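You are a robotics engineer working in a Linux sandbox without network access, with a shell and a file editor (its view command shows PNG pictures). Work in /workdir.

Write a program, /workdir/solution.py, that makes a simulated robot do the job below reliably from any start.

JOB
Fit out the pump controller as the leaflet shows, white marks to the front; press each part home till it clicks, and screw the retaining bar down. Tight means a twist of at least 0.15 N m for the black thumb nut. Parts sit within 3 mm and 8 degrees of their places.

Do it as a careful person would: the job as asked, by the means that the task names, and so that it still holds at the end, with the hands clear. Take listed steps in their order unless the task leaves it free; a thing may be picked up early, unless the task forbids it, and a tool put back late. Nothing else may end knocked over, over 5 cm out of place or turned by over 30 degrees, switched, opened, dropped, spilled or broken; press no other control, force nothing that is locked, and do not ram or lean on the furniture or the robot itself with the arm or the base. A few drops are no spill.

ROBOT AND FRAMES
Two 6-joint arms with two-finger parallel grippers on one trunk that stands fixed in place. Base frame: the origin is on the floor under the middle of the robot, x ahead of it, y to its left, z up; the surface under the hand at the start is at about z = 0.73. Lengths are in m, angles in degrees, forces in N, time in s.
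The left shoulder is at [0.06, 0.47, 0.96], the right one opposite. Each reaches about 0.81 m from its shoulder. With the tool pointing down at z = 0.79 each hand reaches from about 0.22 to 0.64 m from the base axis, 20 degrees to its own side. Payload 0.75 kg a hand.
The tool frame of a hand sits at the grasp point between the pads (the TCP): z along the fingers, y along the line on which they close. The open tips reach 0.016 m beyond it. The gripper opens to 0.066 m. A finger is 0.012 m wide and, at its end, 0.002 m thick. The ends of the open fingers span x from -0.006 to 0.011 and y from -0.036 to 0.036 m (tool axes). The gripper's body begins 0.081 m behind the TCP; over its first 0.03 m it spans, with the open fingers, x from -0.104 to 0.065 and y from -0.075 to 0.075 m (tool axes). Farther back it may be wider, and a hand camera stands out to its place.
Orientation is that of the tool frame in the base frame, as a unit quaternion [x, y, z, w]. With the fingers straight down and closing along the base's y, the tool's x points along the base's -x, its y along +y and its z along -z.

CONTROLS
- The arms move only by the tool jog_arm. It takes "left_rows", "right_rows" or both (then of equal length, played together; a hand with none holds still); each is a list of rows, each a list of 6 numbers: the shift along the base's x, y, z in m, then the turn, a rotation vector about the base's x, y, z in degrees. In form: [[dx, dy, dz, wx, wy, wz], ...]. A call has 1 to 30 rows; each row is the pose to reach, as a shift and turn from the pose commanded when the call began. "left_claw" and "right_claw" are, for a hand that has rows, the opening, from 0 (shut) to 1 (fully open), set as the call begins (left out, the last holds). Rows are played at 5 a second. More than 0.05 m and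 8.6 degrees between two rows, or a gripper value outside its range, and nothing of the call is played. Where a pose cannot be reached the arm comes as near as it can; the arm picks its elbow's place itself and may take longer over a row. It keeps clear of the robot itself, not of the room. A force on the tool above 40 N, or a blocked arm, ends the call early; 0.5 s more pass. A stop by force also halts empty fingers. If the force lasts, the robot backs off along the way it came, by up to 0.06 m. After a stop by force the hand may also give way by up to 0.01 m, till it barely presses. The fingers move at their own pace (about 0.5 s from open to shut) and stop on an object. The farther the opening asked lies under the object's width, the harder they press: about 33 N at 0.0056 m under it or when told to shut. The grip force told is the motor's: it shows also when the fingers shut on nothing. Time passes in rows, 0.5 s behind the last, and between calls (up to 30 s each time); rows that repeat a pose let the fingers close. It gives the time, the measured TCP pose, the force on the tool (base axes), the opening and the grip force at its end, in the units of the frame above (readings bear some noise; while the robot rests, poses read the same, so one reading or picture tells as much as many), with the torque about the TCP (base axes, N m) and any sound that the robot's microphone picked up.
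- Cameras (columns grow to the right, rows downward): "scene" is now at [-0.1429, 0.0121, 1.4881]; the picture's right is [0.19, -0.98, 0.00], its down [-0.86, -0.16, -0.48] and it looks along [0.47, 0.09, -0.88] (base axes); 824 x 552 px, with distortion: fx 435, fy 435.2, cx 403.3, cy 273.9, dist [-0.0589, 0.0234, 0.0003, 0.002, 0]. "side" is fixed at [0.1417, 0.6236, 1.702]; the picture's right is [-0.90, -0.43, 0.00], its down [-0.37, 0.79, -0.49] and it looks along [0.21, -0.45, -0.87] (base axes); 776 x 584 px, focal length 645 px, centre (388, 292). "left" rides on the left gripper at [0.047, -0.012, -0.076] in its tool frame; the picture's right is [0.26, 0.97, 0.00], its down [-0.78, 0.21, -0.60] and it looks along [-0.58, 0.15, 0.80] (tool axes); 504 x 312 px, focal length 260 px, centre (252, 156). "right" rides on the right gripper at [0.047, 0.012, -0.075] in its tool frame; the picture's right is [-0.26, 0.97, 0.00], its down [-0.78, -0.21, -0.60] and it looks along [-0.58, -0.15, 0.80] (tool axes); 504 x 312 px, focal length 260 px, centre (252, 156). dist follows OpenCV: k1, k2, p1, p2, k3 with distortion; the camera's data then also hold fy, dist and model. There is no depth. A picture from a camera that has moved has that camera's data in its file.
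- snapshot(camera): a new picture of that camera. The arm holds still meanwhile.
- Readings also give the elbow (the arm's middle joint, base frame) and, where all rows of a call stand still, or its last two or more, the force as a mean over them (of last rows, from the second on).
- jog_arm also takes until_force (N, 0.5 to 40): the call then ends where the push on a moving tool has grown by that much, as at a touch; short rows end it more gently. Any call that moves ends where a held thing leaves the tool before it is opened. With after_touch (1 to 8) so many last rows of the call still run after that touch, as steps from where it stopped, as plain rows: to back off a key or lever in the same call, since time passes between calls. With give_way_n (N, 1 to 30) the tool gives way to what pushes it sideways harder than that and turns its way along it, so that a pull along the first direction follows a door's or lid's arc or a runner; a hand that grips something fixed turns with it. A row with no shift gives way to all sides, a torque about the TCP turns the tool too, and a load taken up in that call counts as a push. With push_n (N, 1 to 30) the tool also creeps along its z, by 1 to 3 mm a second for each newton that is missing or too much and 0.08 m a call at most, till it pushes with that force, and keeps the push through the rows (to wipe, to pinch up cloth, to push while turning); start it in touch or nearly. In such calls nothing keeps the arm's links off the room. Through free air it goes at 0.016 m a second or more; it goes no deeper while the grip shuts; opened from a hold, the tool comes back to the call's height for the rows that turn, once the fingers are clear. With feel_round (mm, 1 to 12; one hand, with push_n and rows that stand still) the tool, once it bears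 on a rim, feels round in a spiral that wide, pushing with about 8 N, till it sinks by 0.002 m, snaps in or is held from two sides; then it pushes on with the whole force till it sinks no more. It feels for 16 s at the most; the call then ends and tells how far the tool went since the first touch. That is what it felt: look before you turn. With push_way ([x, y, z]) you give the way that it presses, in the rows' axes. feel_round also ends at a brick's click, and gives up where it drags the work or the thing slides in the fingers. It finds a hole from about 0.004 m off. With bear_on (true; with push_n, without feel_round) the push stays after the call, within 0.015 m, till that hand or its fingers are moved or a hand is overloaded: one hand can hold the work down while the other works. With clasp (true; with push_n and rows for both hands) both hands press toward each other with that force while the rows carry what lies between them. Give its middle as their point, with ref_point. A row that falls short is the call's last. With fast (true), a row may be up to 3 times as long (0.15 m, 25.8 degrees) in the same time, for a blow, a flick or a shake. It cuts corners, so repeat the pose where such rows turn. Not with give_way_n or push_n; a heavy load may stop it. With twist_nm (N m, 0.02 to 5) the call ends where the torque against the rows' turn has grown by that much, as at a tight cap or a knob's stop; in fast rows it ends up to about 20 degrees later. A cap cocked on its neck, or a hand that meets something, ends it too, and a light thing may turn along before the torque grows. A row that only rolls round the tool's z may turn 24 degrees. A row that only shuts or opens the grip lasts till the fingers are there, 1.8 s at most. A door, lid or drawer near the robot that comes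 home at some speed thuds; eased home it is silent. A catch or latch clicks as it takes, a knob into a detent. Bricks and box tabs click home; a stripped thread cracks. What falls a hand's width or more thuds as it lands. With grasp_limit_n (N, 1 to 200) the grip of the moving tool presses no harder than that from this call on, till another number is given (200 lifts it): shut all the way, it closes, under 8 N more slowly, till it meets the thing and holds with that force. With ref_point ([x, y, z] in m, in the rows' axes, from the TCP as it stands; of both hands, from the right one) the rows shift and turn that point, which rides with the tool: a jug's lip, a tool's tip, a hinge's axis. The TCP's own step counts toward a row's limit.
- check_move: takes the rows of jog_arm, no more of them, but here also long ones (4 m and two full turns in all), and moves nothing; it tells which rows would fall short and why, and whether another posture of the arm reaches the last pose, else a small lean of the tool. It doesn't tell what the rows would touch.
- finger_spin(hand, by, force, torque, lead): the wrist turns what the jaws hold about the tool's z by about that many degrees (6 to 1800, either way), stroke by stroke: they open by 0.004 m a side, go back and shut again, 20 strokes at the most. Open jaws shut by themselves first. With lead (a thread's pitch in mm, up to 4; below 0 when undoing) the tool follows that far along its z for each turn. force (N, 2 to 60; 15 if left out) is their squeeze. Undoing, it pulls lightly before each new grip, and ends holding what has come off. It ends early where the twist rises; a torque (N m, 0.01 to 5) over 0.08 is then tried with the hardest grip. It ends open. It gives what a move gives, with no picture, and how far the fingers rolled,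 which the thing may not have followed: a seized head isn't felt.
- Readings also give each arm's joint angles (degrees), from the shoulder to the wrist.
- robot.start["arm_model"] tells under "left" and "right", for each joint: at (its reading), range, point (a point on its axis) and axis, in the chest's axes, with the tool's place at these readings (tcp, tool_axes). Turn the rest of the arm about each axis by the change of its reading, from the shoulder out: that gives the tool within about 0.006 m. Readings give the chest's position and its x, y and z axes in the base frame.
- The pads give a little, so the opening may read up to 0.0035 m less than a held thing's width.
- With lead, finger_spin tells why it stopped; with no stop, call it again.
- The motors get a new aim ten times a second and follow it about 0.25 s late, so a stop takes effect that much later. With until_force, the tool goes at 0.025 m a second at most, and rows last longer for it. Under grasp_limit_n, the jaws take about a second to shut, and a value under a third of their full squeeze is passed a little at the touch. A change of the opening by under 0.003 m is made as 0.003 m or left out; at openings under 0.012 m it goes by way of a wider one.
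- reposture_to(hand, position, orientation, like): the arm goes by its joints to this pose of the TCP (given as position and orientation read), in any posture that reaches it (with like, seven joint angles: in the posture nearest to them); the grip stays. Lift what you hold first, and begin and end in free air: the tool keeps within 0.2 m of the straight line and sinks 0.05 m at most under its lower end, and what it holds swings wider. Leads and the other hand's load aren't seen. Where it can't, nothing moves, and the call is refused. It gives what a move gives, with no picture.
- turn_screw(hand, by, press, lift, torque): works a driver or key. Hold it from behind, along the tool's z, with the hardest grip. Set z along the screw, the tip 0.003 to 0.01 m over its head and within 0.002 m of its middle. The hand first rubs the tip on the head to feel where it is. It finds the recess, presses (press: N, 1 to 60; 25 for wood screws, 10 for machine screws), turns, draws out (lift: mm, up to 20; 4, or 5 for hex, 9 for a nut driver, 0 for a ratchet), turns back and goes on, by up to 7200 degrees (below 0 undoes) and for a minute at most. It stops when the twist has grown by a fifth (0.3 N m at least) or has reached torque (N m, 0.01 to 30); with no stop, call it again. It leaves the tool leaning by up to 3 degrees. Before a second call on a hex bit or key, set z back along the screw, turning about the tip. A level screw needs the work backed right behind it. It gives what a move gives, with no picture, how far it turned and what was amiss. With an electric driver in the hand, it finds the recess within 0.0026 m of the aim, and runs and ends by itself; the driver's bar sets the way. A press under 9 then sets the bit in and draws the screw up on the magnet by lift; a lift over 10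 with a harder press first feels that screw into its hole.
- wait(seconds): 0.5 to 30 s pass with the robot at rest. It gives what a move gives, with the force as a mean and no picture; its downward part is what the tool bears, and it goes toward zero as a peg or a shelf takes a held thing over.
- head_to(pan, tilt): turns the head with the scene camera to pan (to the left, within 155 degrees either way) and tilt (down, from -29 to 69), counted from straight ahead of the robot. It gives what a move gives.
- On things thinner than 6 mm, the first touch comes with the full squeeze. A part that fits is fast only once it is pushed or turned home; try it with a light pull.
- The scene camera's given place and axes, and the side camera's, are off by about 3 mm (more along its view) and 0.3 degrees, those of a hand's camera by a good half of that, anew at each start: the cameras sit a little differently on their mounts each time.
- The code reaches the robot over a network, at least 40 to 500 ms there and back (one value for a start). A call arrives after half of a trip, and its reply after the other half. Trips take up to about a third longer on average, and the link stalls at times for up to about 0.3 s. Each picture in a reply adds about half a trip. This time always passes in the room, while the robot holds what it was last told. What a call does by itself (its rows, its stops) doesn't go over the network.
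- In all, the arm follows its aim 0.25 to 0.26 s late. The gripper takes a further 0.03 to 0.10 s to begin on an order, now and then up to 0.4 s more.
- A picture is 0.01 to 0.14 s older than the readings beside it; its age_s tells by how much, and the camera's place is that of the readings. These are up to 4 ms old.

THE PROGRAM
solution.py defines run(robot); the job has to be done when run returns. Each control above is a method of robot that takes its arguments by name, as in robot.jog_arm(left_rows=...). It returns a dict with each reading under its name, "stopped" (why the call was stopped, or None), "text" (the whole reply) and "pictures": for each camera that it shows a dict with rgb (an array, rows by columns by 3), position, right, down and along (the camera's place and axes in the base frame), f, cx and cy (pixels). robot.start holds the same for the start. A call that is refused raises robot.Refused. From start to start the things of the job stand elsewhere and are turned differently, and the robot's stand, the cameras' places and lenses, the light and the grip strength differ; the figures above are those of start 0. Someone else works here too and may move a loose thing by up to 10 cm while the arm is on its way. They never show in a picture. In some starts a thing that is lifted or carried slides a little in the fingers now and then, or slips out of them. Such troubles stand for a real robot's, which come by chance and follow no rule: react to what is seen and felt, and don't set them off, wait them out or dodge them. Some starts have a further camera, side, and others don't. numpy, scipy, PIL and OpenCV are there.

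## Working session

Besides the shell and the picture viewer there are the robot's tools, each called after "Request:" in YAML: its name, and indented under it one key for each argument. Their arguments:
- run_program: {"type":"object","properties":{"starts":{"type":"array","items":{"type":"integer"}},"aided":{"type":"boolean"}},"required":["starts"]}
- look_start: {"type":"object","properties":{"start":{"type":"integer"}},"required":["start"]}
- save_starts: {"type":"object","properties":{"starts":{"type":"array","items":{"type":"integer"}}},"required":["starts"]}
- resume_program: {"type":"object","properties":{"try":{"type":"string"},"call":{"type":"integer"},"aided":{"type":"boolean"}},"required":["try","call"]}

Start 0 reads:
time: 0.0
left_position: [0.3417, 0.3433, 1.0278]
left_orientation: [0.001, 1.0, 0.003, -0.007]
left_force: [-0.5, 0.1, -0.5]
left_ft_torque: [0.01, -0.02, -0.01]
left_finger_gap: 0.0659
left_grip_force: 0.0
left_joint angles: [24.2, -8.6, 0.0, 105.8, 0.1, 83.6, 24.0]
left_elbow: [0.0729, 0.4639, 1.266]
right_position: [0.3515, -0.0184, 0.9643]
right_orientation: [-0.002, 1.0, -0.008, -0.004]
right_force: [-0.7, 0.3, 0.5]
right_ft_torque: [-0.03, -0.02, 0.0]
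right_finger_gap: 0.0659
right_grip_force: 0.1
right_joint angles: [57.2, 40.8, 0.0, 46.1, -0.1, 94.1, 56.9]
right_elbow: [0.191, -0.2672, 1.1482]
chest position: [-0.0001, -0.0001, 0.9601]
chest axes: [[1.0, -0.0002, 0.0], [0.0002, 1.0, 0.0], [0.0, 0.0, 1.0]]
head pan, tilt: [10.7, 61.2]
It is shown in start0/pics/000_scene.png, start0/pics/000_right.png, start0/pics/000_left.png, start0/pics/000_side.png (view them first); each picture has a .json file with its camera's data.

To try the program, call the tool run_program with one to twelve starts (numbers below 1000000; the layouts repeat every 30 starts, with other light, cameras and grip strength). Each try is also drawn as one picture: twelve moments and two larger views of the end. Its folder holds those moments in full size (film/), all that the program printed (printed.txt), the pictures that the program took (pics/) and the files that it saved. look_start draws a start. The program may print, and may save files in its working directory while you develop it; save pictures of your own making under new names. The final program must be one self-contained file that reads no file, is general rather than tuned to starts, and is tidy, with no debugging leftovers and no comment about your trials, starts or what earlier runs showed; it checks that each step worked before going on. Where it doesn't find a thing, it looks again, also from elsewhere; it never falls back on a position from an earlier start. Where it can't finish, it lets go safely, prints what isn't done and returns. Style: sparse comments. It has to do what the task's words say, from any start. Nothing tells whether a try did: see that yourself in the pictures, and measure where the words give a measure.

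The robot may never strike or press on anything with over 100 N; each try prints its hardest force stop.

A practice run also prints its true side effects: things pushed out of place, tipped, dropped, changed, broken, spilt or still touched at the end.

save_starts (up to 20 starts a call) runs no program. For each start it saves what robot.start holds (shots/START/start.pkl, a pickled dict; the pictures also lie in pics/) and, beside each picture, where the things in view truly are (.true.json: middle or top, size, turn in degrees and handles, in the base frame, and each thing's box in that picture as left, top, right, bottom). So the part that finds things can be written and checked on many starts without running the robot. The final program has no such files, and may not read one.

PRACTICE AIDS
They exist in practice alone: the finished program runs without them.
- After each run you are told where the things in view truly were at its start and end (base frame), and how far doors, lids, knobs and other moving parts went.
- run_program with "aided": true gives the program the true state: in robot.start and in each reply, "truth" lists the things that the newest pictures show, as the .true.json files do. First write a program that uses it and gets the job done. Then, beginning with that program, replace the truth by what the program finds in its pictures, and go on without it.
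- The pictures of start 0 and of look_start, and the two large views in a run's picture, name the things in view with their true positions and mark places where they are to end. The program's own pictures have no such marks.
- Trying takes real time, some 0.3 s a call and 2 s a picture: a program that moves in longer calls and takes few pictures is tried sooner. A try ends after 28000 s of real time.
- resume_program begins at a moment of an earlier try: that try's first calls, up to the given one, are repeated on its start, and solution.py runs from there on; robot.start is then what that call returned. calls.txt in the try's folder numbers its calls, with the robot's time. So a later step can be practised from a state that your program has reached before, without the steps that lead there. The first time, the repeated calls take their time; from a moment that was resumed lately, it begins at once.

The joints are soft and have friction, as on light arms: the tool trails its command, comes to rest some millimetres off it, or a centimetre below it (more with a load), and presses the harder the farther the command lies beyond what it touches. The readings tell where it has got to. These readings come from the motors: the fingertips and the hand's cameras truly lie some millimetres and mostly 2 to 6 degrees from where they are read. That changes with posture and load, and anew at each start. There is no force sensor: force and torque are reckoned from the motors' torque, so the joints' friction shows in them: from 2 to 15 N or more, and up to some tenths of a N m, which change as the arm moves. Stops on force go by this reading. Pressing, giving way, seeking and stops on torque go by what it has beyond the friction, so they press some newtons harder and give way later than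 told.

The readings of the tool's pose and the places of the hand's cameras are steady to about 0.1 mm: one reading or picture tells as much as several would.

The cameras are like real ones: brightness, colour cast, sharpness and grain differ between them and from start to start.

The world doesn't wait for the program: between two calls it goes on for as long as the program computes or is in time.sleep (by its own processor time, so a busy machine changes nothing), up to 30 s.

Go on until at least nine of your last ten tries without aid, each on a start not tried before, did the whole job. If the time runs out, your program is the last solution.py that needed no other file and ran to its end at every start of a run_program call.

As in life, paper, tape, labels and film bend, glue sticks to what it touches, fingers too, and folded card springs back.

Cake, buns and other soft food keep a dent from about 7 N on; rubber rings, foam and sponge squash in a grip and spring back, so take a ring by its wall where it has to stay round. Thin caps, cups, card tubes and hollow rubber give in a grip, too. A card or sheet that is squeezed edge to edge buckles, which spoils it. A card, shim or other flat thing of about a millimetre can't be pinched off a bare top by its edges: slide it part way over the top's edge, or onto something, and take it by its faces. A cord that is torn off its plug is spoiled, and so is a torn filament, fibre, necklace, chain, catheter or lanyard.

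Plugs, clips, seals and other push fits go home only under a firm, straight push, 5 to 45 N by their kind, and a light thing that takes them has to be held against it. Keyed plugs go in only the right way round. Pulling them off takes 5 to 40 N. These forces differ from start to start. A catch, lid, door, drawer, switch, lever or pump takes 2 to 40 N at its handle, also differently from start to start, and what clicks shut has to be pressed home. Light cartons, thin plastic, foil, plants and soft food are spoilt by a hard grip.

```bash
cd /workdir; ls -laR . | head -50; cat start0/pics/*.json; nproc; free -g; python3 -c "import cv2, scipy, numpy; print(cv2.__version__, scipy.__version__, numpy.__version__)"; python3 --version
```

```text
.:
total 16
drwxr-xr-x  4 agent agent 4096 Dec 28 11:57 .
drwxr-xr-x 22 root  root  4096 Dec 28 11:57 ..
drwxr-xr-x  2 agent agent 4096 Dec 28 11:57 pics
drwxr-xr-x  3 agent agent 4096 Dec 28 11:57 start0

./pics:
total 8
drwxr-xr-x 2 agent agent 4096 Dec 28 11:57 .
drwxr-xr-x 4 agent agent 4096 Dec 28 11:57 ..

./start0:
total 12
drwxr-xr-x 3 agent agent 4096 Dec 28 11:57 .
drwxr-xr-x 4 agent agent 4096 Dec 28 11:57 ..
drwxr-xr-x 2 agent agent 4096 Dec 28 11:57 pics

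./start0/pics:
total 1780
drwxr-xr-x 2 agent agent   4096 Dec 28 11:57 .
drwxr-xr-x 3 agent agent   4096 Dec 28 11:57 ..
-rw-r--r-- 1 agent agent    196 Jan  1  1970 000_left.json
-rw-r--r-- 1 agent agent 236100 Jan  1  1970 000_left.png
-rw-r--r-- 1 agent agent    201 Jan  1  1970 000_right.json
-rw-r--r-- 1 agent agent 239862 Jan  1  1970 000_right.png
-rw-r--r-- 1 agent agent    276 Jan  1  1970 000_scene.json
-rw-r--r-- 1 agent agent 565586 Jan  1  1970 000_scene.png
-rw-r--r-- 1 agent agent    196 Jan  1  1970 000_side.json
-rw-r--r-- 1 agent agent 746469 Jan  1  1970 000_side.png
{"position": [0.2957, 0.331, 1.1044], "right": [-0.2546, 0.967, 0.0076], "down": [0.7834, 0.2016, 0.5879], "along": [0.5669, 0.1557, -0.8089], "f": 260.5, "cx": 252.0, "cy": 156.0, "age_s": 0.017}{"position": [0.3042, -0.0053, 1.0398], "right": [0.2509, 0.9679, -0.0165], "down": [0.7805, -0.1922, 0.5948], "along": [0.5725, -0.1622, -0.8037], "f": 260.5, "cx": 252.0, "cy": 156.0, "age_s": 0.041}{"position": [-0.1429, 0.0121, 1.4881], "right": [0.1853, -0.9827, 0.0], "down": [-0.8611, -0.1624, -0.4818], "along": [0.4735, 0.0893, -0.8763], "f": 435.0, "cx": 403.3, "cy": 273.9, "fy": 435.2, "dist": [-0.0589, 0.0234, 0.0003, 0.002, 0], "model": "radial", "age_s": 0.039}{"position": [0.1417, 0.6236, 1.702], "right": [-0.9041, -0.4274, 0.0], "down": [-0.372, 0.7869, -0.4924], "along": [0.2105, -0.4452, -0.8704], "f": 645.3, "cx": 388.0, "cy": 292.0, "age_s": 0.04}2
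               total        used        free      shared  buff/cache   available
Mem:               3           0           3           0           0           3
Swap:              0           0           0
4.12.0 1.16.1 2.3.5
Python 3.13.15
```

View /workdir/start0/pics/000_scene.png

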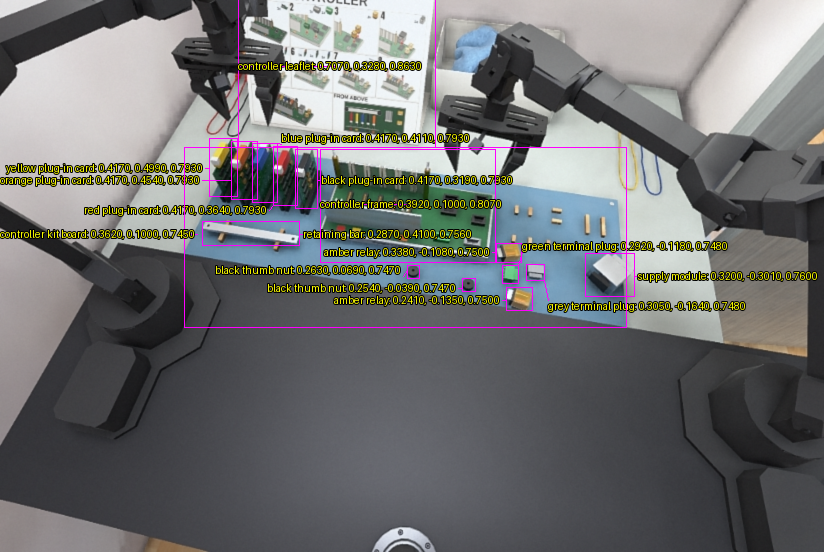

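View /workdir/start0/pics/000_right.png

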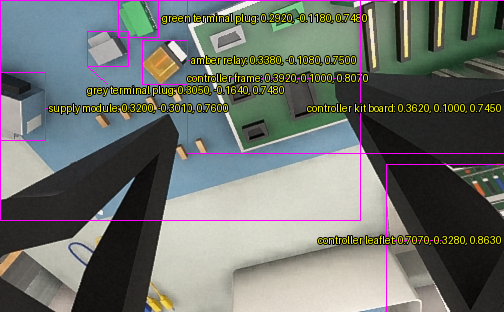

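View /workdir/start0/pics/000_left.png

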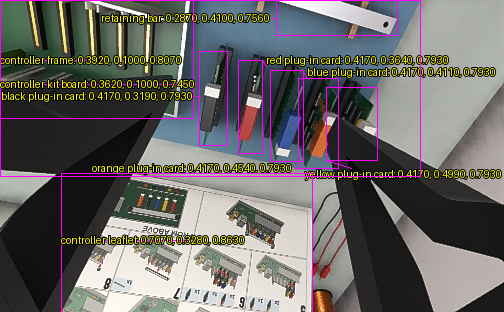

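View /workdir/start0/pics/000_side.png

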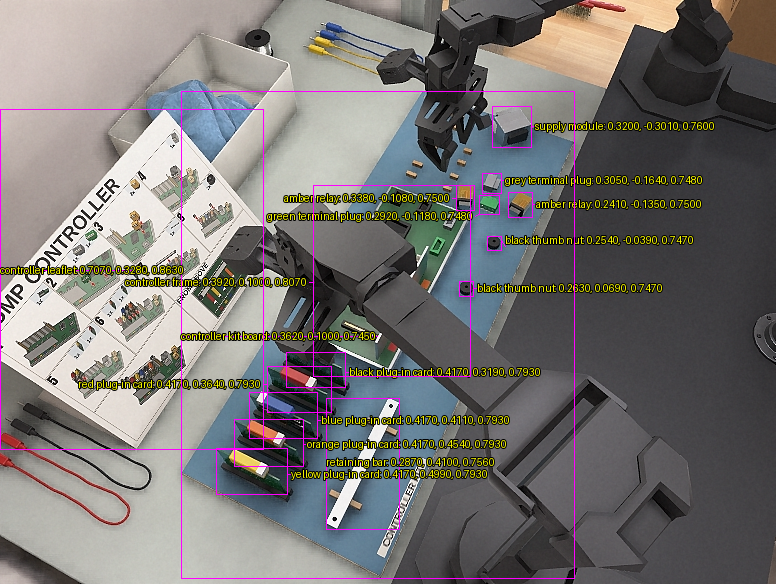

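Request:
save_starts:
  starts: [0,1,2,3,4,5,6,7,8,9,10,11,12,13,14,15,16,17,18,19]

```text
shots/0: start.pkl, pics/000_scene.true.json, pics/000_right.true.json, pics/000_left.true.json, pics/000_side.true.json
shots/1: start.pkl, pics/000_scene.true.json, pics/000_right.true.json, pics/000_left.true.json, pics/000_side.true.json
shots/2: start.pkl, pics/000_scene.true.json, pics/000_right.true.json, pics/000_left.true.json, pics/000_side.true.json
shots/3: start.pkl, pics/000_scene.true.json, pics/000_right.true.json, pics/000_left.true.json, pics/000_side.true.json
shots/4: start.pkl, pics/000_scene.true.json, pics/000_right.true.json, pics/000_left.true.json, pics/000_side.true.json
shots/5: start.pkl, pics/000_scene.true.json, pics/000_right.true.json, pics/000_left.true.json, pics/000_side.true.json
shots/6: start.pkl, pics/000_scene.true.json, pics/000_right.true.json, pics/000_left.true.json, pics/000_side.true.json
shots/7: start.pkl, pics/000_scene.true.json, pics/000_right.true.json, pics/000_left.true.json, pics/000_side.true.json
shots/8: start.pkl, pics/000_scene.true.json, pics/000_right.true.json, pics/000_left.true.json, pics/000_side.true.json
shots/9: start.pkl, pics/000_scene.true.json, pics/000_right.true.json, pics/000_left.true.json, pics/000_side.true.json
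shots/10: start.pkl, pics/000_scene.true.json, pics/000_right.true.json, pics/000_left.true.json, pics/000_side.true.json
shots/11: start.pkl, pics/000_scene.true.json, pics/000_right.true.json, pics/000_left.true.json, pics/000_side.true.json
shots/12: start.pkl, pics/000_scene.true.json, pics/000_right.true.json, pics/000_left.true.json, pics/000_side.true.json
shots/13: start.pkl, pics/000_scene.true.json, pics/000_right.true.json, pics/000_left.true.json, pics/000_side.true.json
shots/14: start.pkl, pics/000_scene.true.json, pics/000_right.true.json, pics/000_left.true.json, pics/000_side.true.json
shots/15: start.pkl, pics/000_scene.true.json, pics/000_right.true.json, pics/000_left.true.json, pics/000_side.true.json
shots/16: start.pkl, pics/000_scene.true.json, pics/000_right.true.json, pics/000_left.true.json, pics/000_side.true.json
shots/17: start.pkl, pics/000_scene.true.json, pics/000_right.true.json, pics/000_left.true.json, pics/000_side.true.json
shots/18: start.pkl, pics/000_scene.true.json, pics/000_right.true.json, pics/000_left.true.json, pics/000_side.true.json
shots/19: start.pkl, pics/000_scene.true.json, pics/000_right.true.json, pics/000_left.true.json, pics/000_side.true.json
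```

Request:
save_starts:
  starts: [20,21,22,23,24,25,26,27,28,29]

```text
shots/20: start.pkl, pics/000_scene.true.json, pics/000_right.true.json, pics/000_left.true.json, pics/000_side.true.json
shots/21: start.pkl, pics/000_scene.true.json, pics/000_right.true.json, pics/000_left.true.json, pics/000_side.true.json
shots/22: start.pkl, pics/000_scene.true.json, pics/000_right.true.json, pics/000_left.true.json, pics/000_side.true.json
shots/23: start.pkl, pics/000_scene.true.json, pics/000_right.true.json, pics/000_left.true.json, pics/000_side.true.json
shots/24: start.pkl, pics/000_scene.true.json, pics/000_right.true.json, pics/000_left.true.json, pics/000_side.true.json
shots/25: start.pkl, pics/000_scene.true.json, pics/000_right.true.json, pics/000_left.true.json, pics/000_side.true.json
shots/26: start.pkl, pics/000_scene.true.json, pics/000_right.true.json, pics/000_left.true.json, pics/000_side.true.json
shots/27: start.pkl, pics/000_scene.true.json, pics/000_right.true.json, pics/000_left.true.json, pics/000_side.true.json
shots/28: start.pkl, pics/000_scene.true.json, pics/000_right.true.json, pics/000_left.true.json, pics/000_side.true.json
shots/29: start.pkl, pics/000_scene.true.json, pics/000_right.true.json, pics/000_left.true.json, pics/000_side.true.json
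```

```bash
cd /workdir; ls shots/0 shots/0/pics; cat shots/0/pics/000_scene.true.json; python3 -c "
import pickle
d=pickle.load(open('shots/0/start.pkl','rb'))
for k,v in d.items():
    if k=='pictures':
        for c,p in v.items(): print(c,{a:(b if a!='rgb' else b.shape) for a,b in p.items()})
    else: print(k,repr(v))
"
```

```text
shots/0:
pics
start.pkl

shots/0/pics:
000_left.json
000_left.png
000_left.true.json
000_right.json
000_right.png
000_right.true.json
000_scene.json
000_scene.png
000_scene.true.json
000_side.json
000_side.png
000_side.true.json
{"time_s": 0.0, "things": [{"name": "retaining bar", "centre": [0.287, 0.41, 0.756], "size": [0.204, 0.018, 0.008], "yaw": -90.0, "tilt": 0, "foot_top_z": [0.752, 0.76], "box": [202, 221, 299, 245]}, {"name": "red plug-in card", "centre": [0.417, 0.364, 0.793], "size": [0.014, 0.1, 0.106], "yaw": -90.0, "tilt": 1, "foot_top_z": [0.74, 0.846], "box": [273, 146, 297, 205]}, {"name": "yellow plug-in card", "centre": [0.417, 0.499, 0.793], "size": [0.014, 0.1, 0.106], "yaw": -90.0, "tilt": 1, "foot_top_z": [0.74, 0.846], "box": [209, 138, 237, 196]}, {"name": "blue plug-in card", "centre": [0.417, 0.411, 0.793], "size": [0.014, 0.1, 0.106], "yaw": 90.0, "tilt": 1, "foot_top_z": [0.74, 0.846], "box": [252, 143, 277, 202]}, {"name": "black plug-in card", "centre": [0.417, 0.319, 0.793], "size": [0.014, 0.1, 0.106], "yaw": -90.0, "tilt": 1, "foot_top_z": [0.74, 0.846], "box": [295, 149, 317, 208]}, {"name": "orange plug-in card", "centre": [0.417, 0.454, 0.793], "size": [0.014, 0.1, 0.106], "yaw": -90.0, "tilt": 1, "foot_top_z": [0.74, 0.846], "box": [231, 141, 257, 199]}, {"name": "supply module", "centre": [0.32, -0.301, 0.76], "size": [0.04, 0.058, 0.063], "yaw": -42.0, "tilt": 90, "foot_top_z": [0.74, 0.78], "box":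 [585, 253, 634, 296]}, {"name": "amber relay", "centre": [0.338, -0.108, 0.75], "size": [0.028, 0.021, 0.043], "yaw": 18.0, "tilt": 90, "foot_top_z": [0.74, 0.761], "box": [496, 243, 521, 262]}, {"name": "amber relay", "centre": [0.241, -0.135, 0.75], "size": [0.028, 0.021, 0.043], "yaw": -10.0, "tilt": 90, "foot_top_z": [0.74, 0.761], "box": [506, 287, 532, 310]}, {"name": "green terminal plug", "centre": [0.292, -0.118, 0.748], "size": [0.031, 0.016, 0.026], "yaw": 179.0, "tilt": 90, "foot_top_z": [0.74, 0.756], "box": [502, 265, 518, 283]}, {"name": "grey terminal plug", "centre": [0.305, -0.164, 0.748], "size": [0.031, 0.016, 0.026], "yaw": 92.0, "tilt": 90, "foot_top_z": [0.74, 0.756], "box": [526, 264, 544, 280]}, {"name": "black thumb nut", "centre": [0.254, -0.039, 0.747], "size": [0.023, 0.023, 0.014], "yaw": 102.0, "tilt": 0, "foot_top_z": [0.74, 0.754], "box": [462, 278, 475, 291]}, {"name": "black thumb nut", "centre": [0.263, 0.069, 0.747], "size": [0.023, 0.023, 0.014], "yaw": 46.0, "tilt": 0, "foot_top_z": [0.74, 0.754], "box": [407, 265, 419, 278]}, {"name": "controller frame", "centre": [0.392, 0.1, 0.807], "size": [0.34, 0.16, 0.135], "yaw": -90.0, "tilt": 0, "foot_top_z": [0.74, 0.875], "box": [320, 149, 495, 262]}, {"name": "controller kit board", "centre": [0.362, 0.1, 0.745], "size": [0.88, 0.33, 0.03], "yaw": -90.0, "tilt": 0, "foot_top_z": [0.73, 0.76], "box": [184, 147, 626, 327]}, {"name": "controller leaflet", "centre": [0.707, 0.328, 0.863], "size": [0.42, 0.193, 0.265], "yaw": -90.0, "tilt": 0, "foot_top_z": [0.73, 0.995], "box": [238, -12, 435, 147]}]}stopped None
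text 'time: 0.0\nleft_position: [0.3417, 0.3433, 1.0278]\nleft_orientation: [0.001, 1.0, 0.003, -0.007]\nleft_force: [-0.5, 0.1, -0.5]\nleft_ft_torque: [0.01, -0.02, -0.01]\nleft_finger_gap: 0.0659\nleft_grip_force: 0.0\nleft_joint angles: [24.2, -8.6, 0.0, 105.8, 0.1, 83.6, 24.0]\nleft_elbow: [0.0729, 0.4639, 1.266]\nright_position: [0.3515, -0.0184, 0.9643]\nright_orientation: [-0.002, 1.0, -0.008, -0.004]\nright_force: [-0.7, 0.3, 0.5]\nright_ft_torque: [-0.03, -0.02, 0.0]\nright_finger_gap: 0.0659\nright_grip_force: 0.1\nright_joint angles: [57.2, 40.8, 0.0, 46.1, -0.1, 94.1, 56.9]\nright_elbow: [0.191, -0.2672, 1.1482]\nchest position: [-0.0001, -0.0001, 0.9601]\nchest axes: [[1.0, -0.0002, 0.0], [0.0002, 1.0, 0.0], [0.0, 0.0, 1.0]]\nhead pan, tilt: [10.7, 61.2]'
time 0.0
left_position [0.3417, 0.3433, 1.0278]
left_orientation [0.001, 1.0, 0.003, -0.007]
left_force [-0.5, 0.1, -0.5]
left_ft_torque [0.01, -0.02, -0.01]
left_finger_gap 0.0659
left_grip_force 0.0
left_joint angles [24.2, -8.6, 0.0, 105.8, 0.1, 83.6, 24.0]
left_elbow [0.0729, 0.4639, 1.266]
right_position [0.3515, -0.0184, 0.9643]
right_orientation [-0.002, 1.0, -0.008, -0.004]
right_force [-0.7, 0.3, 0.5]
right_ft_torque [-0.03, -0.02, 0.0]
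right_finger_gap 0.0659
right_grip_force 0.1
right_joint angles [57.2, 40.8, 0.0, 46.1, -0.1, 94.1, 56.9]
right_elbow [0.191, -0.2672, 1.1482]
chest position [-0.0001, -0.0001, 0.9601]
chest axes [[1.0, -0.0002, 0.0], [0.0002, 1.0, 0.0], [0.0, 0.0, 1.0]]
head pan, tilt [10.7, 61.2]
scene {'position': array([-0.1429,  0.0121,  1.4881]), 'right': array([ 0.1853, -0.9827,  0.    ]), 'down': array([-0.8611, -0.1624, -0.4818]), 'along': array([ 0.4735,  0.0893, -0.8763]), 'f': 435.0, 'cx': 403.3, 'cy': 273.9, 'fy': 435.2, 'dist': array([-0.0589,  0.0234,  0.0003,  0.002 ,  0.    ]), 'model': 'radial', 'age_s': 0.039, 'rgb': (552, 824, 3)}
right {'position': array([ 0.3042, -0.0053,  1.0398]), 'right': array([ 0.2509,  0.9679, -0.0165]), 'down': array([ 0.7805, -0.1922,  0.5948]), 'along': array([ 0.5725, -0.1622, -0.8037]), 'f': 260.5, 'cx': 252.0, 'cy': 156.0, 'age_s': 0.041, 'rgb': (312, 504, 3)}
left {'position': array([0.2957, 0.331 , 1.1044]), 'right': array([-0.2546,  0.967 ,  0.0076]), 'down': array([0.7834, 0.2016, 0.5879]), 'along': array([ 0.5669,  0.1557, -0.8089]), 'f': 260.5, 'cx': 252.0, 'cy': 156.0, 'age_s': 0.017, 'rgb': (312, 504, 3)}
side {'position': array([0.1417, 0.6236, 1.702 ]), 'right': array([-0.9041, -0.4274,  0.    ]), 'down': array([-0.372 ,  0.7869, -0.4924]), 'along': array([ 0.2105, -0.4452, -0.8704]), 'f': 645.3, 'cx': 388.0, 'cy': 292.0, 'age_s': 0.04, 'rgb': (584, 776, 3)}
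arm_model {'left': {'at': [24.15, -8.57, 0.01, 105.82, 0.11, 83.62, 23.96], 'range': [[-175.0, 175.0], [-104.0, 70.0], [0.0, 0.0], [2.0, 178.0], [-175.0, 175.0], [-105.0, 126.0], [-175.0, 175.0]], 'point': [[0.06, 0.47, -0.048], [0.06, 0.47, 0.0], [0.06, 0.47, 0.0], [0.0729, 0.4642, 0.3055], [0.254, 0.383, 0.2803], [0.3445, 0.3424, 0.2677], [0.343, 0.3429, 0.1629]], 'axis': [[0.0, 0.0, -1.0], [0.4091, 0.9125, 0.0], [0.0, 0.0, 0.0], [0.4091, 0.9125, 0.0], [-0.9052, 0.4059, 0.1262], [0.4089, 0.9126, -0.0019], [0.0147, -0.0045, 0.9999]], 'slides': [False, False, False, False, False, False, False], 'tcp': [0.3416, 0.3433, 0.0679], 'tool_axes': [[-0.9999, 0.0023, 0.0139], [0.0024, 1.0, 0.0044], [-0.0139, 0.0045, -0.9999]]}, 'right': {'at': [57.18, 40.84, 0.0, 46.11, -0.05, 94.07, 56.89], 'range': [[-175.0, 175.0], [-104.0, 70.0], [0.0, 0.0], [2.0, 178.0], [-175.0, 175.0], [-105.0, 126.0], [-175.0, 175.0]], 'point': [[0.06, -0.47, -0.0481], [0.06, -0.47, 0.0], [0.06, -0.47, 0.0], [0.1907, -0.2673, 0.188], [0.299, -0.0994, 0.1987], [0.3531, -0.0155, 0.204], [0.3522, -0.0171, 0.0993]], 'axis': [[0.0, 0.0, 1.0], [-0.8404, 0.542, 0.0], [0.0, 0.0, 0.0], [-0.8404, 0.542, 0.0], [0.5412, 0.8392, 0.0533], [-0.8404, 0.542, -0.0009], [-0.0088, -0.0153, -0.9998]], 'slides': [False, False, False, False, False, False, False], 'tcp': [0.3514, -0.0186, 0.0043], 'tool_axes': [[-1.0, -0.0043, 0.0081], [-0.0044, 0.9999, -0.0153], [-0.008, -0.0153, -0.9999]]}}
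```

```bash
cd /workdir; cat > tabulate.py <<'E'
import json,pickle,glob,numpy as np
for s in range(30):
    d=pickle.load(open(f'shots/{s}/start.pkl','rb'))
    th={}
    for f in glob.glob(f'shots/{s}/pics/*.true.json'):
        for t in json.load(open(f))['things']:
            th[(t['name'],tuple(t['centre']))]=t
    print('==',s,list(d['pictures']),d['head pan, tilt'],d['left_position'],d['right_position'],d['chest position'], d['pictures']['scene']['f'],d['pictures']['left']['f'],d['pictures']['right']['f'])
    for k,t in sorted(th.items()):
        print('   ',t['name'],t['centre'],t['size'],t['yaw'],t['tilt'],t['foot_top_z'], t.get('handles',''))
E
python3 tabulate.py > table.txt; head -120 table.txt; grep '==' table.txt
```

```text
== 0 ['scene', 'right', 'left', 'side'] [10.7, 61.2] [0.3417, 0.3433, 1.0278] [0.3515, -0.0184, 0.9643] [-0.0001, -0.0001, 0.9601] 435.0 260.5 260.5
    amber relay [0.241, -0.135, 0.75] [0.028, 0.021, 0.043] -10.0 90 [0.74, 0.761] 
    amber relay [0.338, -0.108, 0.75] [0.028, 0.021, 0.043] 18.0 90 [0.74, 0.761] 
    black plug-in card [0.417, 0.319, 0.793] [0.014, 0.1, 0.106] -90.0 1 [0.74, 0.846] 
    black thumb nut [0.254, -0.039, 0.747] [0.023, 0.023, 0.014] 102.0 0 [0.74, 0.754] 
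    black thumb nut [0.263, 0.069, 0.747] [0.023, 0.023, 0.014] 46.0 0 [0.74, 0.754] 
    blue plug-in card [0.417, 0.411, 0.793] [0.014, 0.1, 0.106] 90.0 1 [0.74, 0.846] 
    controller frame [0.392, 0.1, 0.807] [0.34, 0.16, 0.135] -90.0 0 [0.74, 0.875] 
    controller kit board [0.362, 0.1, 0.745] [0.88, 0.33, 0.03] -90.0 0 [0.73, 0.76] 
    controller leaflet [0.707, 0.328, 0.863] [0.42, 0.193, 0.265] -90.0 0 [0.73, 0.995] 
    green terminal plug [0.292, -0.118, 0.748] [0.031, 0.016, 0.026] 179.0 90 [0.74, 0.756] 
    grey terminal plug [0.305, -0.164, 0.748] [0.031, 0.016, 0.026] 92.0 90 [0.74, 0.756] 
    orange plug-in card [0.417, 0.454, 0.793] [0.014, 0.1, 0.106] -90.0 1 [0.74, 0.846] 
    red plug-in card [0.417, 0.364, 0.793] [0.014, 0.1, 0.106] -90.0 1 [0.74, 0.846] 
    retaining bar [0.287, 0.41, 0.756] [0.204, 0.018, 0.008] -90.0 0 [0.752, 0.76] 
    supply module [0.32, -0.301, 0.76] [0.04, 0.058, 0.063] -42.0 90 [0.74, 0.78] 
    yellow plug-in card [0.417, 0.499, 0.793] [0.014, 0.1, 0.106] -90.0 1 [0.74, 0.846] 
== 1 ['scene', 'right', 'left', 'side'] [-10.8, 49.0] [0.2626, 0.1213, 1.0919] [0.3819, -0.1662, 0.9661] [-0.0001, -0.0, 0.96] 402.9 260.5 260.5
    amber relay [0.389, -0.328, 0.75] [0.028, 0.021, 0.043] -80.0 90 [0.74, 0.761] 
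    amber relay [0.504, -0.234, 0.75] [0.028, 0.021, 0.043] 171.0 90 [0.74, 0.761] 
    black plug-in card [0.517, 0.219, 0.793] [0.014, 0.1, 0.106] -90.0 1 [0.74, 0.846] 
    black thumb nut [0.366, -0.177, 0.747] [0.023, 0.023, 0.014] -131.0 0 [0.74, 0.754] 
    black thumb nut [0.435, -0.25, 0.747] [0.023, 0.023, 0.014] -130.0 0 [0.74, 0.754] 
    blue plug-in card [0.517, 0.311, 0.793] [0.014, 0.1, 0.106] 90.0 1 [0.74, 0.846] 
    controller frame [0.492, 0.0, 0.807] [0.34, 0.16, 0.135] -90.0 0 [0.74, 0.875] 
    controller kit board [0.462, 0.0, 0.745] [0.88, 0.33, 0.03] -90.0 0 [0.73, 0.76] 
    green terminal plug [0.352, -0.019, 0.748] [0.031, 0.016, 0.026] -84.0 90 [0.74, 0.756] 
    grey terminal plug [0.545, -0.33, 0.748] [0.031, 0.016, 0.026] -169.0 90 [0.74, 0.756] 
    orange plug-in card [0.517, 0.354, 0.793] [0.014, 0.1, 0.106] -90.0 1 [0.74, 0.846] 
    red plug-in card [0.517, 0.264, 0.793] [0.014, 0.1, 0.106] -90.0 1 [0.74, 0.846] 
    retaining bar [0.387, 0.31, 0.756] [0.204, 0.018, 0.008] -90.0 0 [0.752, 0.76] 
    supply module [0.472, -0.413, 0.76] [0.04, 0.058, 0.063] 73.0 90 [0.74, 0.78] 
    yellow plug-in card [0.517, 0.399, 0.793] [0.014, 0.1, 0.106] -90.0 1 [0.74, 0.846] 
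== 2 ['scene', 'right', 'left', 'side'] [14.5, 53.7] [0.358, 0.2158, 1.0685] [0.2772, -0.0801, 1.0719] [-0.0001, 0.0002, 0.96] 399.6 260.5 260.5
    amber relay [0.389, -0.24, 0.75] [0.028, 0.021, 0.043] -70.0 90 [0.74, 0.761] 
    amber relay [0.402, -0.142, 0.75] [0.028, 0.021, 0.043] 169.0 90 [0.74, 0.761] 
    black plug-in card [0.417, 0.319, 0.793] [0.014, 0.1, 0.106] -90.0 1 [0.74, 0.846] 
    black thumb nut [0.253, -0.102, 0.747] [0.023, 0.023, 0.014] 125.0 0 [0.74, 0.754] 
    black thumb nut [0.316, -0.245, 0.747] [0.023, 0.023, 0.014] -143.0 0 [0.74, 0.754] 
    blue plug-in card [0.417, 0.411, 0.793] [0.014, 0.1, 0.106] 90.0 1 [0.74, 0.846] 
    controller frame [0.392, 0.1, 0.807] [0.34, 0.16, 0.135] -90.0 0 [0.74, 0.875] 
    controller kit board [0.362, 0.1, 0.745] [0.88, 0.33, 0.03] -90.0 0 [0.73, 0.76] 
    controller leaflet [0.707, 0.328, 0.863] [0.42, 0.193, 0.265] -90.0 0 [0.73, 0.995] 
    green terminal plug [0.313, -0.157, 0.748] [0.031, 0.016, 0.026] -136.0 90 [0.74, 0.756] 
    grey terminal plug [0.243, -0.239, 0.748] [0.031, 0.016, 0.026] 104.0 90 [0.74, 0.756] 
    orange plug-in card [0.417, 0.454, 0.793] [0.014, 0.1, 0.106] -90.0 1 [0.74, 0.846] 
    red plug-in card [0.417, 0.364, 0.793] [0.014, 0.1, 0.106] -90.0 1 [0.74, 0.846] 
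    retaining bar [0.287, 0.41, 0.756] [0.204, 0.018, 0.008] -90.0 0 [0.752, 0.76] 
    supply module [0.275, -0.327, 0.76] [0.04, 0.058, 0.063] -72.0 90 [0.74, 0.78] 
    yellow plug-in card [0.417, 0.499, 0.793] [0.014, 0.1, 0.106] -90.0 1 [0.74, 0.846] 
== 3 ['scene', 'right', 'left', 'side'] [-7.2, 50.3] [0.273, 0.0958, 1.0736] [0.3281, -0.129, 1.0081] [0.0, -0.0001, 0.9601] 387.7 260.5 260.5
    amber relay [0.549, -0.248, 0.75] [0.028, 0.021, 0.043] 151.0 90 [0.74, 0.761] 
    amber relay [0.619, -0.247, 0.75] [0.028, 0.021, 0.043] -77.0 90 [0.74, 0.761] 
    black plug-in card [0.617, 0.219, 0.793] [0.014, 0.1, 0.106] -90.0 1 [0.74, 0.846] 
    black thumb nut [0.505, -0.318, 0.747] [0.023, 0.023, 0.014] -95.0 0 [0.74, 0.754] 
    black thumb nut [0.564, -0.35, 0.747] [0.023, 0.023, 0.014] -34.0 0 [0.74, 0.754] 
    blue plug-in card [0.617, 0.311, 0.793] [0.014, 0.1, 0.106] 90.0 1 [0.74, 0.846] 
    controller frame [0.592, 0.0, 0.807] [0.34, 0.16, 0.135] -90.0 0 [0.74, 0.875] 
    controller kit board [0.562, 0.0, 0.745] [0.88, 0.33, 0.03] -90.0 0 [0.73, 0.76] 
    green terminal plug [0.478, -0.088, 0.748] [0.031, 0.016, 0.026] 125.0 90 [0.74, 0.756] 
    grey terminal plug [0.439, -0.289, 0.748] [0.031, 0.016, 0.026] -85.0 90 [0.74, 0.756] 
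    orange plug-in card [0.617, 0.354, 0.793] [0.014, 0.1, 0.106] -90.0 1 [0.74, 0.846] 
    red plug-in card [0.617, 0.264, 0.793] [0.014, 0.1, 0.106] -90.0 1 [0.74, 0.846] 
    retaining bar [0.487, 0.31, 0.756] [0.204, 0.018, 0.008] -90.0 0 [0.752, 0.76] 
    supply module [0.679, -0.38, 0.772] [0.04, 0.058, 0.063] -64.0 2 [0.74, 0.805] 
    yellow plug-in card [0.617, 0.399, 0.793] [0.014, 0.1, 0.106] -90.0 1 [0.74, 0.846] 
== 4 ['scene', 'right', 'left', 'side'] [7.2, 64.8] [0.3515, 0.2257, 1.0773] [0.3399, -0.0949, 1.0359] [0.0, -0.0001, 0.9601] 379.3 260.5 260.5
    amber relay [0.382, -0.266, 0.75] [0.028, 0.021, 0.043] -112.0 90 [0.74, 0.761] 
    amber relay [0.456, -0.175, 0.75] [0.028, 0.021, 0.043] -105.0 90 [0.74, 0.761] 
    black plug-in card [0.417, 0.319, 0.793] [0.014, 0.1, 0.106] -90.0 1 [0.74, 0.846] 
    black thumb nut [0.254, -0.224, 0.747] [0.023, 0.023, 0.014] -110.0 0 [0.74, 0.754] 
    black thumb nut [0.314, -0.178, 0.747] [0.023, 0.023, 0.014] 71.0 0 [0.74, 0.754] 
    blue plug-in card [0.417, 0.411, 0.793] [0.014, 0.1, 0.106] 90.0 1 [0.74, 0.846] 
    controller frame [0.392, 0.1, 0.807] [0.34, 0.16, 0.135] -90.0 0 [0.74, 0.875] 
    controller kit board [0.362, 0.1, 0.745] [0.88, 0.33, 0.03] -90.0 0 [0.73, 0.76] 
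    controller leaflet [0.707, 0.328, 0.863] [0.42, 0.193, 0.265] -90.0 0 [0.73, 0.995] 
    green terminal plug [0.277, -0.076, 0.748] [0.031, 0.016, 0.026] -146.0 90 [0.74, 0.756] 
    grey terminal plug [0.402, -0.131, 0.748] [0.031, 0.016, 0.026] 123.0 90 [0.74, 0.756] 
    orange plug-in card [0.417, 0.454, 0.793] [0.014, 0.1, 0.106] -90.0 1 [0.74, 0.846] 
    red plug-in card [0.417, 0.364, 0.793] [0.014, 0.1, 0.106] -90.0 1 [0.74, 0.846] 
    retaining bar [0.287, 0.41, 0.756] [0.204, 0.018, 0.008] -90.0 0 [0.752, 0.76] 
    supply module [0.371, -0.352, 0.758] [0.04, 0.058, 0.063] -90.0 80 [0.729, 0.787] 
    yellow plug-in card [0.417, 0.499, 0.793] [0.014, 0.1, 0.106] -90.0 1 [0.74, 0.846] 
== 5 ['scene', 'right', 'left', 'side'] [2.9, 52.2] [0.3969, 0.2948, 1.027] [0.3506, -0.0337, 0.9643] [-0.0, -0.0, 0.9599] 342.9 260.5 260.5
    amber relay [0.29, -0.132, 0.75] [0.028, 0.021, 0.043] -145.0 90 [0.74, 0.761] 
    amber relay [0.428, -0.232, 0.75] [0.028, 0.021, 0.043] 34.0 90 [0.74, 0.761] 
    black plug-in card [0.417, 0.319, 0.793] [0.014, 0.1, 0.106] -90.0 1 [0.74, 0.846] 
    black thumb nut [0.276, -0.086, 0.747] [0.023, 0.023, 0.014] -177.0 0 [0.74, 0.754] 
    black thumb nut [0.334, -0.157, 0.747] [0.023, 0.023, 0.014] -138.0 0 [0.74, 0.754] 
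    blue plug-in card [0.417, 0.411, 0.793] [0.014, 0.1, 0.106] 90.0 1 [0.74, 0.846] 
    controller frame [0.392, 0.1, 0.807] [0.34, 0.16, 0.135] -90.0 0 [0.74, 0.875] 
    controller kit board [0.362, 0.1, 0.745] [0.88, 0.33, 0.03] -90.0 0 [0.73, 0.76] 
    controller leaflet [0.707, 0.328, 0.863] [0.42, 0.193, 0.265] -90.0 0 [0.73, 0.995] 
    green terminal plug [0.283, 0.049, 0.748] [0.031, 0.016, 0.026] 54.0 90 [0.74, 0.756] 
    grey terminal plug [0.336, -0.105, 0.748] [0.031, 0.016, 0.026] 84.0 90 [0.74, 0.756] 
    orange plug-in card [0.417, 0.454, 0.793] [0.014, 0.1, 0.106] -90.0 1 [0.74, 0.846] 
    red plug-in card [0.417, 0.364, 0.793] [0.014, 0.1, 0.106] -90.0 1 [0.74, 0.846] 
    retaining bar [0.287, 0.41, 0.756] [0.204, 0.018, 0.008] -90.0 0 [0.752, 0.76] 
    supply module [0.499, -0.3, 0.76] [0.04, 0.058, 0.063] 29.0 90 [0.74, 0.78] 
    yellow plug-in card [0.417, 0.499, 0.793] [0.014, 0.1, 0.106] -90.0 1 [0.74, 0.846] 
== 6 ['scene', 'right', 'left', 'side'] [-4.9, 41.0] [0.2714, 0.0994, 1.0811] [0.3279, -0.1293, 0.9906] [-0.0, -0.0001, 0.96] 444.4 260.5 260.5
    amber relay [0.5, -0.226, 0.75] [0.028, 0.021, 0.043] 20.0 90 [0.74, 0.761] 
    amber relay [0.61, -0.287, 0.75] [0.028, 0.021, 0.043] 85.0 90 [0.74, 0.761] 
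    black plug-in card [0.617, 0.219, 0.793] [0.014, 0.1, 0.106] -90.0 1 [0.74, 0.846] 
    black thumb nut [0.467, -0.06, 0.747] [0.023, 0.023, 0.014] 96.0 0 [0.74, 0.754] 
    black thumb nut [0.508, -0.354, 0.747] [0.023, 0.023, 0.014] -101.0 0 [0.74, 0.754] 
    blue plug-in card [0.617, 0.311, 0.793] [0.014, 0.1, 0.106] 90.0 1 [0.74, 0.846] 
    controller frame [0.592, 0.0, 0.807] [0.34, 0.16, 0.135] -90.0 0 [0.74, 0.875] 
    controller kit board [0.562, 0.0, 0.745] [0.88, 0.33, 0.03] -90.0 0 [0.73, 0.76] 
    green terminal plug [0.551, -0.354, 0.748] [0.031, 0.016, 0.026] 168.0 90 [0.74, 0.756] 
    grey terminal plug [0.487, -0.297, 0.748] [0.031, 0.016, 0.026] -66.0 90 [0.74, 0.756] 
    orange plug-in card [0.617, 0.354, 0.793] [0.014, 0.1, 0.106] -90.0 1 [0.74, 0.846] 
    red plug-in card [0.617, 0.264, 0.793] [0.014, 0.1, 0.106] -90.0 1 [0.74, 0.846] 
    retaining bar [0.487, 0.31, 0.756] [0.204, 0.018, 0.008] -90.0 0 [0.752, 0.76] 
    supply module [0.725, -0.41, 0.76] [0.04, 0.058, 0.063] 16.0 90 [0.74, 0.78] 
    yellow plug-in card [0.617, 0.399, 0.793] [0.014, 0.1, 0.106] -90.0 1 [0.74, 0.846] 
== 7 ['scene', 'right', 'left', 'side'] [1.5, 60.7] [0.3546, 0.2212, 1.0712] [0.2829, -0.0537, 1.0579] [0.0, -0.0, 0.9601] 388.0 260.5 260.5
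    amber relay [0.243, -0.23, 0.75] [0.028, 0.021, 0.043] -21.0 90 [0.74, 0.761] 
    amber relay [0.345, -0.197, 0.75] [0.028, 0.021, 0.043] 95.0 90 [0.74, 0.761] 
    black plug-in card [0.417, 0.319, 0.793] [0.014, 0.1, 0.106] -90.0 1 [0.74, 0.846] 
== 0 ['scene', 'right', 'left', 'side'] [10.7, 61.2] [0.3417, 0.3433, 1.0278] [0.3515, -0.0184, 0.9643] [-0.0001, -0.0001, 0.9601] 435.0 260.5 260.5
== 1 ['scene', 'right', 'left', 'side'] [-10.8, 49.0] [0.2626, 0.1213, 1.0919] [0.3819, -0.1662, 0.9661] [-0.0001, -0.0, 0.96] 402.9 260.5 260.5
== 2 ['scene', 'right', 'left', 'side'] [14.5, 53.7] [0.358, 0.2158, 1.0685] [0.2772, -0.0801, 1.0719] [-0.0001, 0.0002, 0.96] 399.6 260.5 260.5
== 3 ['scene', 'right', 'left', 'side'] [-7.2, 50.3] [0.273, 0.0958, 1.0736] [0.3281, -0.129, 1.0081] [0.0, -0.0001, 0.9601] 387.7 260.5 260.5
== 4 ['scene', 'right', 'left', 'side'] [7.2, 64.8] [0.3515, 0.2257, 1.0773] [0.3399, -0.0949, 1.0359] [0.0, -0.0001, 0.9601] 379.3 260.5 260.5
== 5 ['scene', 'right', 'left', 'side'] [2.9, 52.2] [0.3969, 0.2948, 1.027] [0.3506, -0.0337, 0.9643] [-0.0, -0.0, 0.9599] 342.9 260.5 260.5
== 6 ['scene', 'right', 'left', 'side'] [-4.9, 41.0] [0.2714, 0.0994, 1.0811] [0.3279, -0.1293, 0.9906] [-0.0, -0.0001, 0.96] 444.4 260.5 260.5
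== 7 ['scene', 'right', 'left', 'side'] [1.5, 60.7] [0.3546, 0.2212, 1.0712] [0.2829, -0.0537, 1.0579] [0.0, -0.0, 0.9601] 388.0 260.5 260.5
== 8 ['scene', 'right', 'left', 'side'] [17.6, 49.8] [0.454, 0.2747, 0.9933] [0.349, -0.0487, 0.9644] [0.0, -0.0, 0.9601] 336.3 260.5 260.5
== 9 ['scene', 'right', 'left', 'side'] [2.2, 58.7] [0.3304, 0.1244, 0.9967] [0.2594, -0.126, 1.0777] [0.0, 0.0001, 0.96] 426.6 260.5 260.5
== 10 ['scene', 'right', 'left', 'side'] [14.4, 57.2] [0.3275, 0.1314, 1.0164] [0.3146, -0.1611, 1.0398] [-0.0, 0.0001, 0.96] 336.5 260.5 260.5
== 11 ['scene', 'right', 'left', 'side'] [1.3, 50.4] [0.3286, 0.1288, 0.9985] [0.3091, -0.1714, 1.0903] [0.0001, -0.0, 0.9599] 347.6 260.5 260.5
== 12 ['scene', 'right', 'left', 'side'] [15.8, 63.2] [0.3112, 0.1682, 1.0618] [0.3278, -0.1307, 1.0357] [0.0, 0.0, 0.96] 350.9 260.5 260.5
== 13 ['scene', 'right', 'left', 'side'] [4.6, 49.9] [0.352, 0.2731, 1.0677] [0.3457, -0.0659, 0.9997] [0.0001, -0.0001, 0.96] 454.4 260.5 260.5
== 14 ['scene', 'right', 'left', 'side'] [20.8, 45.6] [0.2881, 0.3683, 1.0852] [0.2876, 0.0218, 0.99] [-0.0002, 0.0002, 0.9598] 344.6 260.5 260.5
== 15 ['scene', 'right', 'left', 'side'] [11.3, 52.0] [0.4125, 0.4309, 0.9929] [0.3517, -0.0261, 1.0039] [0.0, 0.0, 0.9601] 398.1 260.5 260.5
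== 16 ['scene', 'right', 'left', 'side'] [11.0, 49.4] [0.3595, 0.2125, 1.0087] [0.2858, -0.0375, 1.0499] [0.0001, -0.0001, 0.9599] 447.3 260.5 260.5
== 17 ['scene', 'right', 'left', 'side'] [16.8, 44.5] [0.3407, 0.2416, 1.081] [0.3472, -0.0617, 1.0203] [-0.0001, 0.0, 0.96] 353.9 260.5 260.5
== 18 ['scene', 'right', 'left', 'side'] [1.3, 48.0] [0.3645, 0.2028, 1.0459] [0.3455, -0.0628, 0.9643] [-0.0, 0.0, 0.9599] 409.8 260.5 260.5
== 19 ['scene', 'right', 'left', 'side'] [0.1, 51.2] [0.3237, 0.1411, 1.0333] [0.362, -0.2059, 1.0153] [-0.0, -0.0, 0.9599] 395.3 260.5 260.5
== 20 ['scene', 'right', 'left', 'side'] [6.9, 48.7] [0.2755, 0.0889, 1.071] [0.3875, -0.2252, 1.0162] [0.0, -0.0001, 0.9601] 373.5 260.5 260.5
== 21 ['scene', 'right', 'left', 'side'] [9.5, 49.6] [0.3266, 0.1339, 1.0469] [0.3249, -0.1365, 0.9908] [-0.0, 0.0001, 0.96] 329.4 260.5 260.5
== 22 ['scene', 'right', 'left', 'side'] [-1.9, 48.9] [0.3118, 0.1665, 1.0657] [0.3431, -0.0755, 0.9925] [0.0001, 0.0001, 0.96] 414.8 260.5 260.5
== 23 ['scene', 'right', 'left', 'side'] [11.1, 51.9] [0.4068, 0.4276, 1.0471] [0.3955, -0.4694, 1.0352] [0.0, -0.0, 0.9601] 410.6 260.5 260.5
== 24 ['scene', 'right', 'left', 'side'] [22.4, 51.4] [0.3523, 0.2237, 1.0427] [0.3483, -0.0473, 0.9644] [-0.0, -0.0, 0.9598] 393.1 260.5 260.5
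== 25 ['scene', 'right', 'left', 'side'] [11.1, 59.8] [0.4128, 0.3414, 1.0071] [0.2866, -0.03, 1.0406] [0.0001, -0.0, 0.9603] 362.0 260.5 260.5
== 26 ['scene', 'right', 'left', 'side'] [-10.1, 54.1] [0.3349, 0.1107, 1.0109] [0.3011, -0.1836, 1.0935] [0.0, -0.0, 0.9602] 388.0 260.5 260.5
== 27 ['scene', 'right', 'left', 'side'] [11.4, 50.4] [0.3233, 0.142, 0.9959] [0.3828, -0.1645, 0.9657] [-0.0, 0.0002, 0.9599] 434.0 260.5 260.5Traceback (most recent call last):
  File "/workdir/tabulate.py", line 10, in <module>
    print('   ',t['name'],t['centre'],t['size'],t['yaw'],t['tilt'],t['foot_top_z'], t.get('handles',''))
                                      ~^^^^^^^^
KeyError: 'size'
```

```bash
cd /workdir; mkdir -p v; python3 -c "
import cv2,numpy as np
ims=[cv2.imread(f'shots/{s}/pics/000_scene.png') for s in range(30)]
print([i.shape for i in ims])
for k in range(5):
    a=[cv2.resize(i,(824,552))[:400] for i in ims[k*6:k*6+6]]
    cv2.imwrite(f'v/m{k}.png',np.vstack([np.hstack(a[j*2:j*2+2]) for j in range(3)]))
"
```

```text
[(552, 824, 3), (552, 824, 3), (552, 824, 3), (552, 824, 3), (552, 824, 3), (552, 824, 3), (552, 824, 3), (552, 824, 3), (552, 824, 3), (552, 824, 3), (552, 824, 3), (552, 824, 3), (552, 824, 3), (552, 824, 3), (552, 824, 3), (552, 824, 3), (552, 824, 3), (552, 824, 3), (552, 824, 3), (552, 824, 3), (552, 824, 3), (552, 824, 3), (552, 824, 3), (552, 824, 3), (552, 824, 3), (552, 824, 3), (552, 824, 3), (552, 824, 3), (552, 824, 3), (552, 824, 3)]
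```

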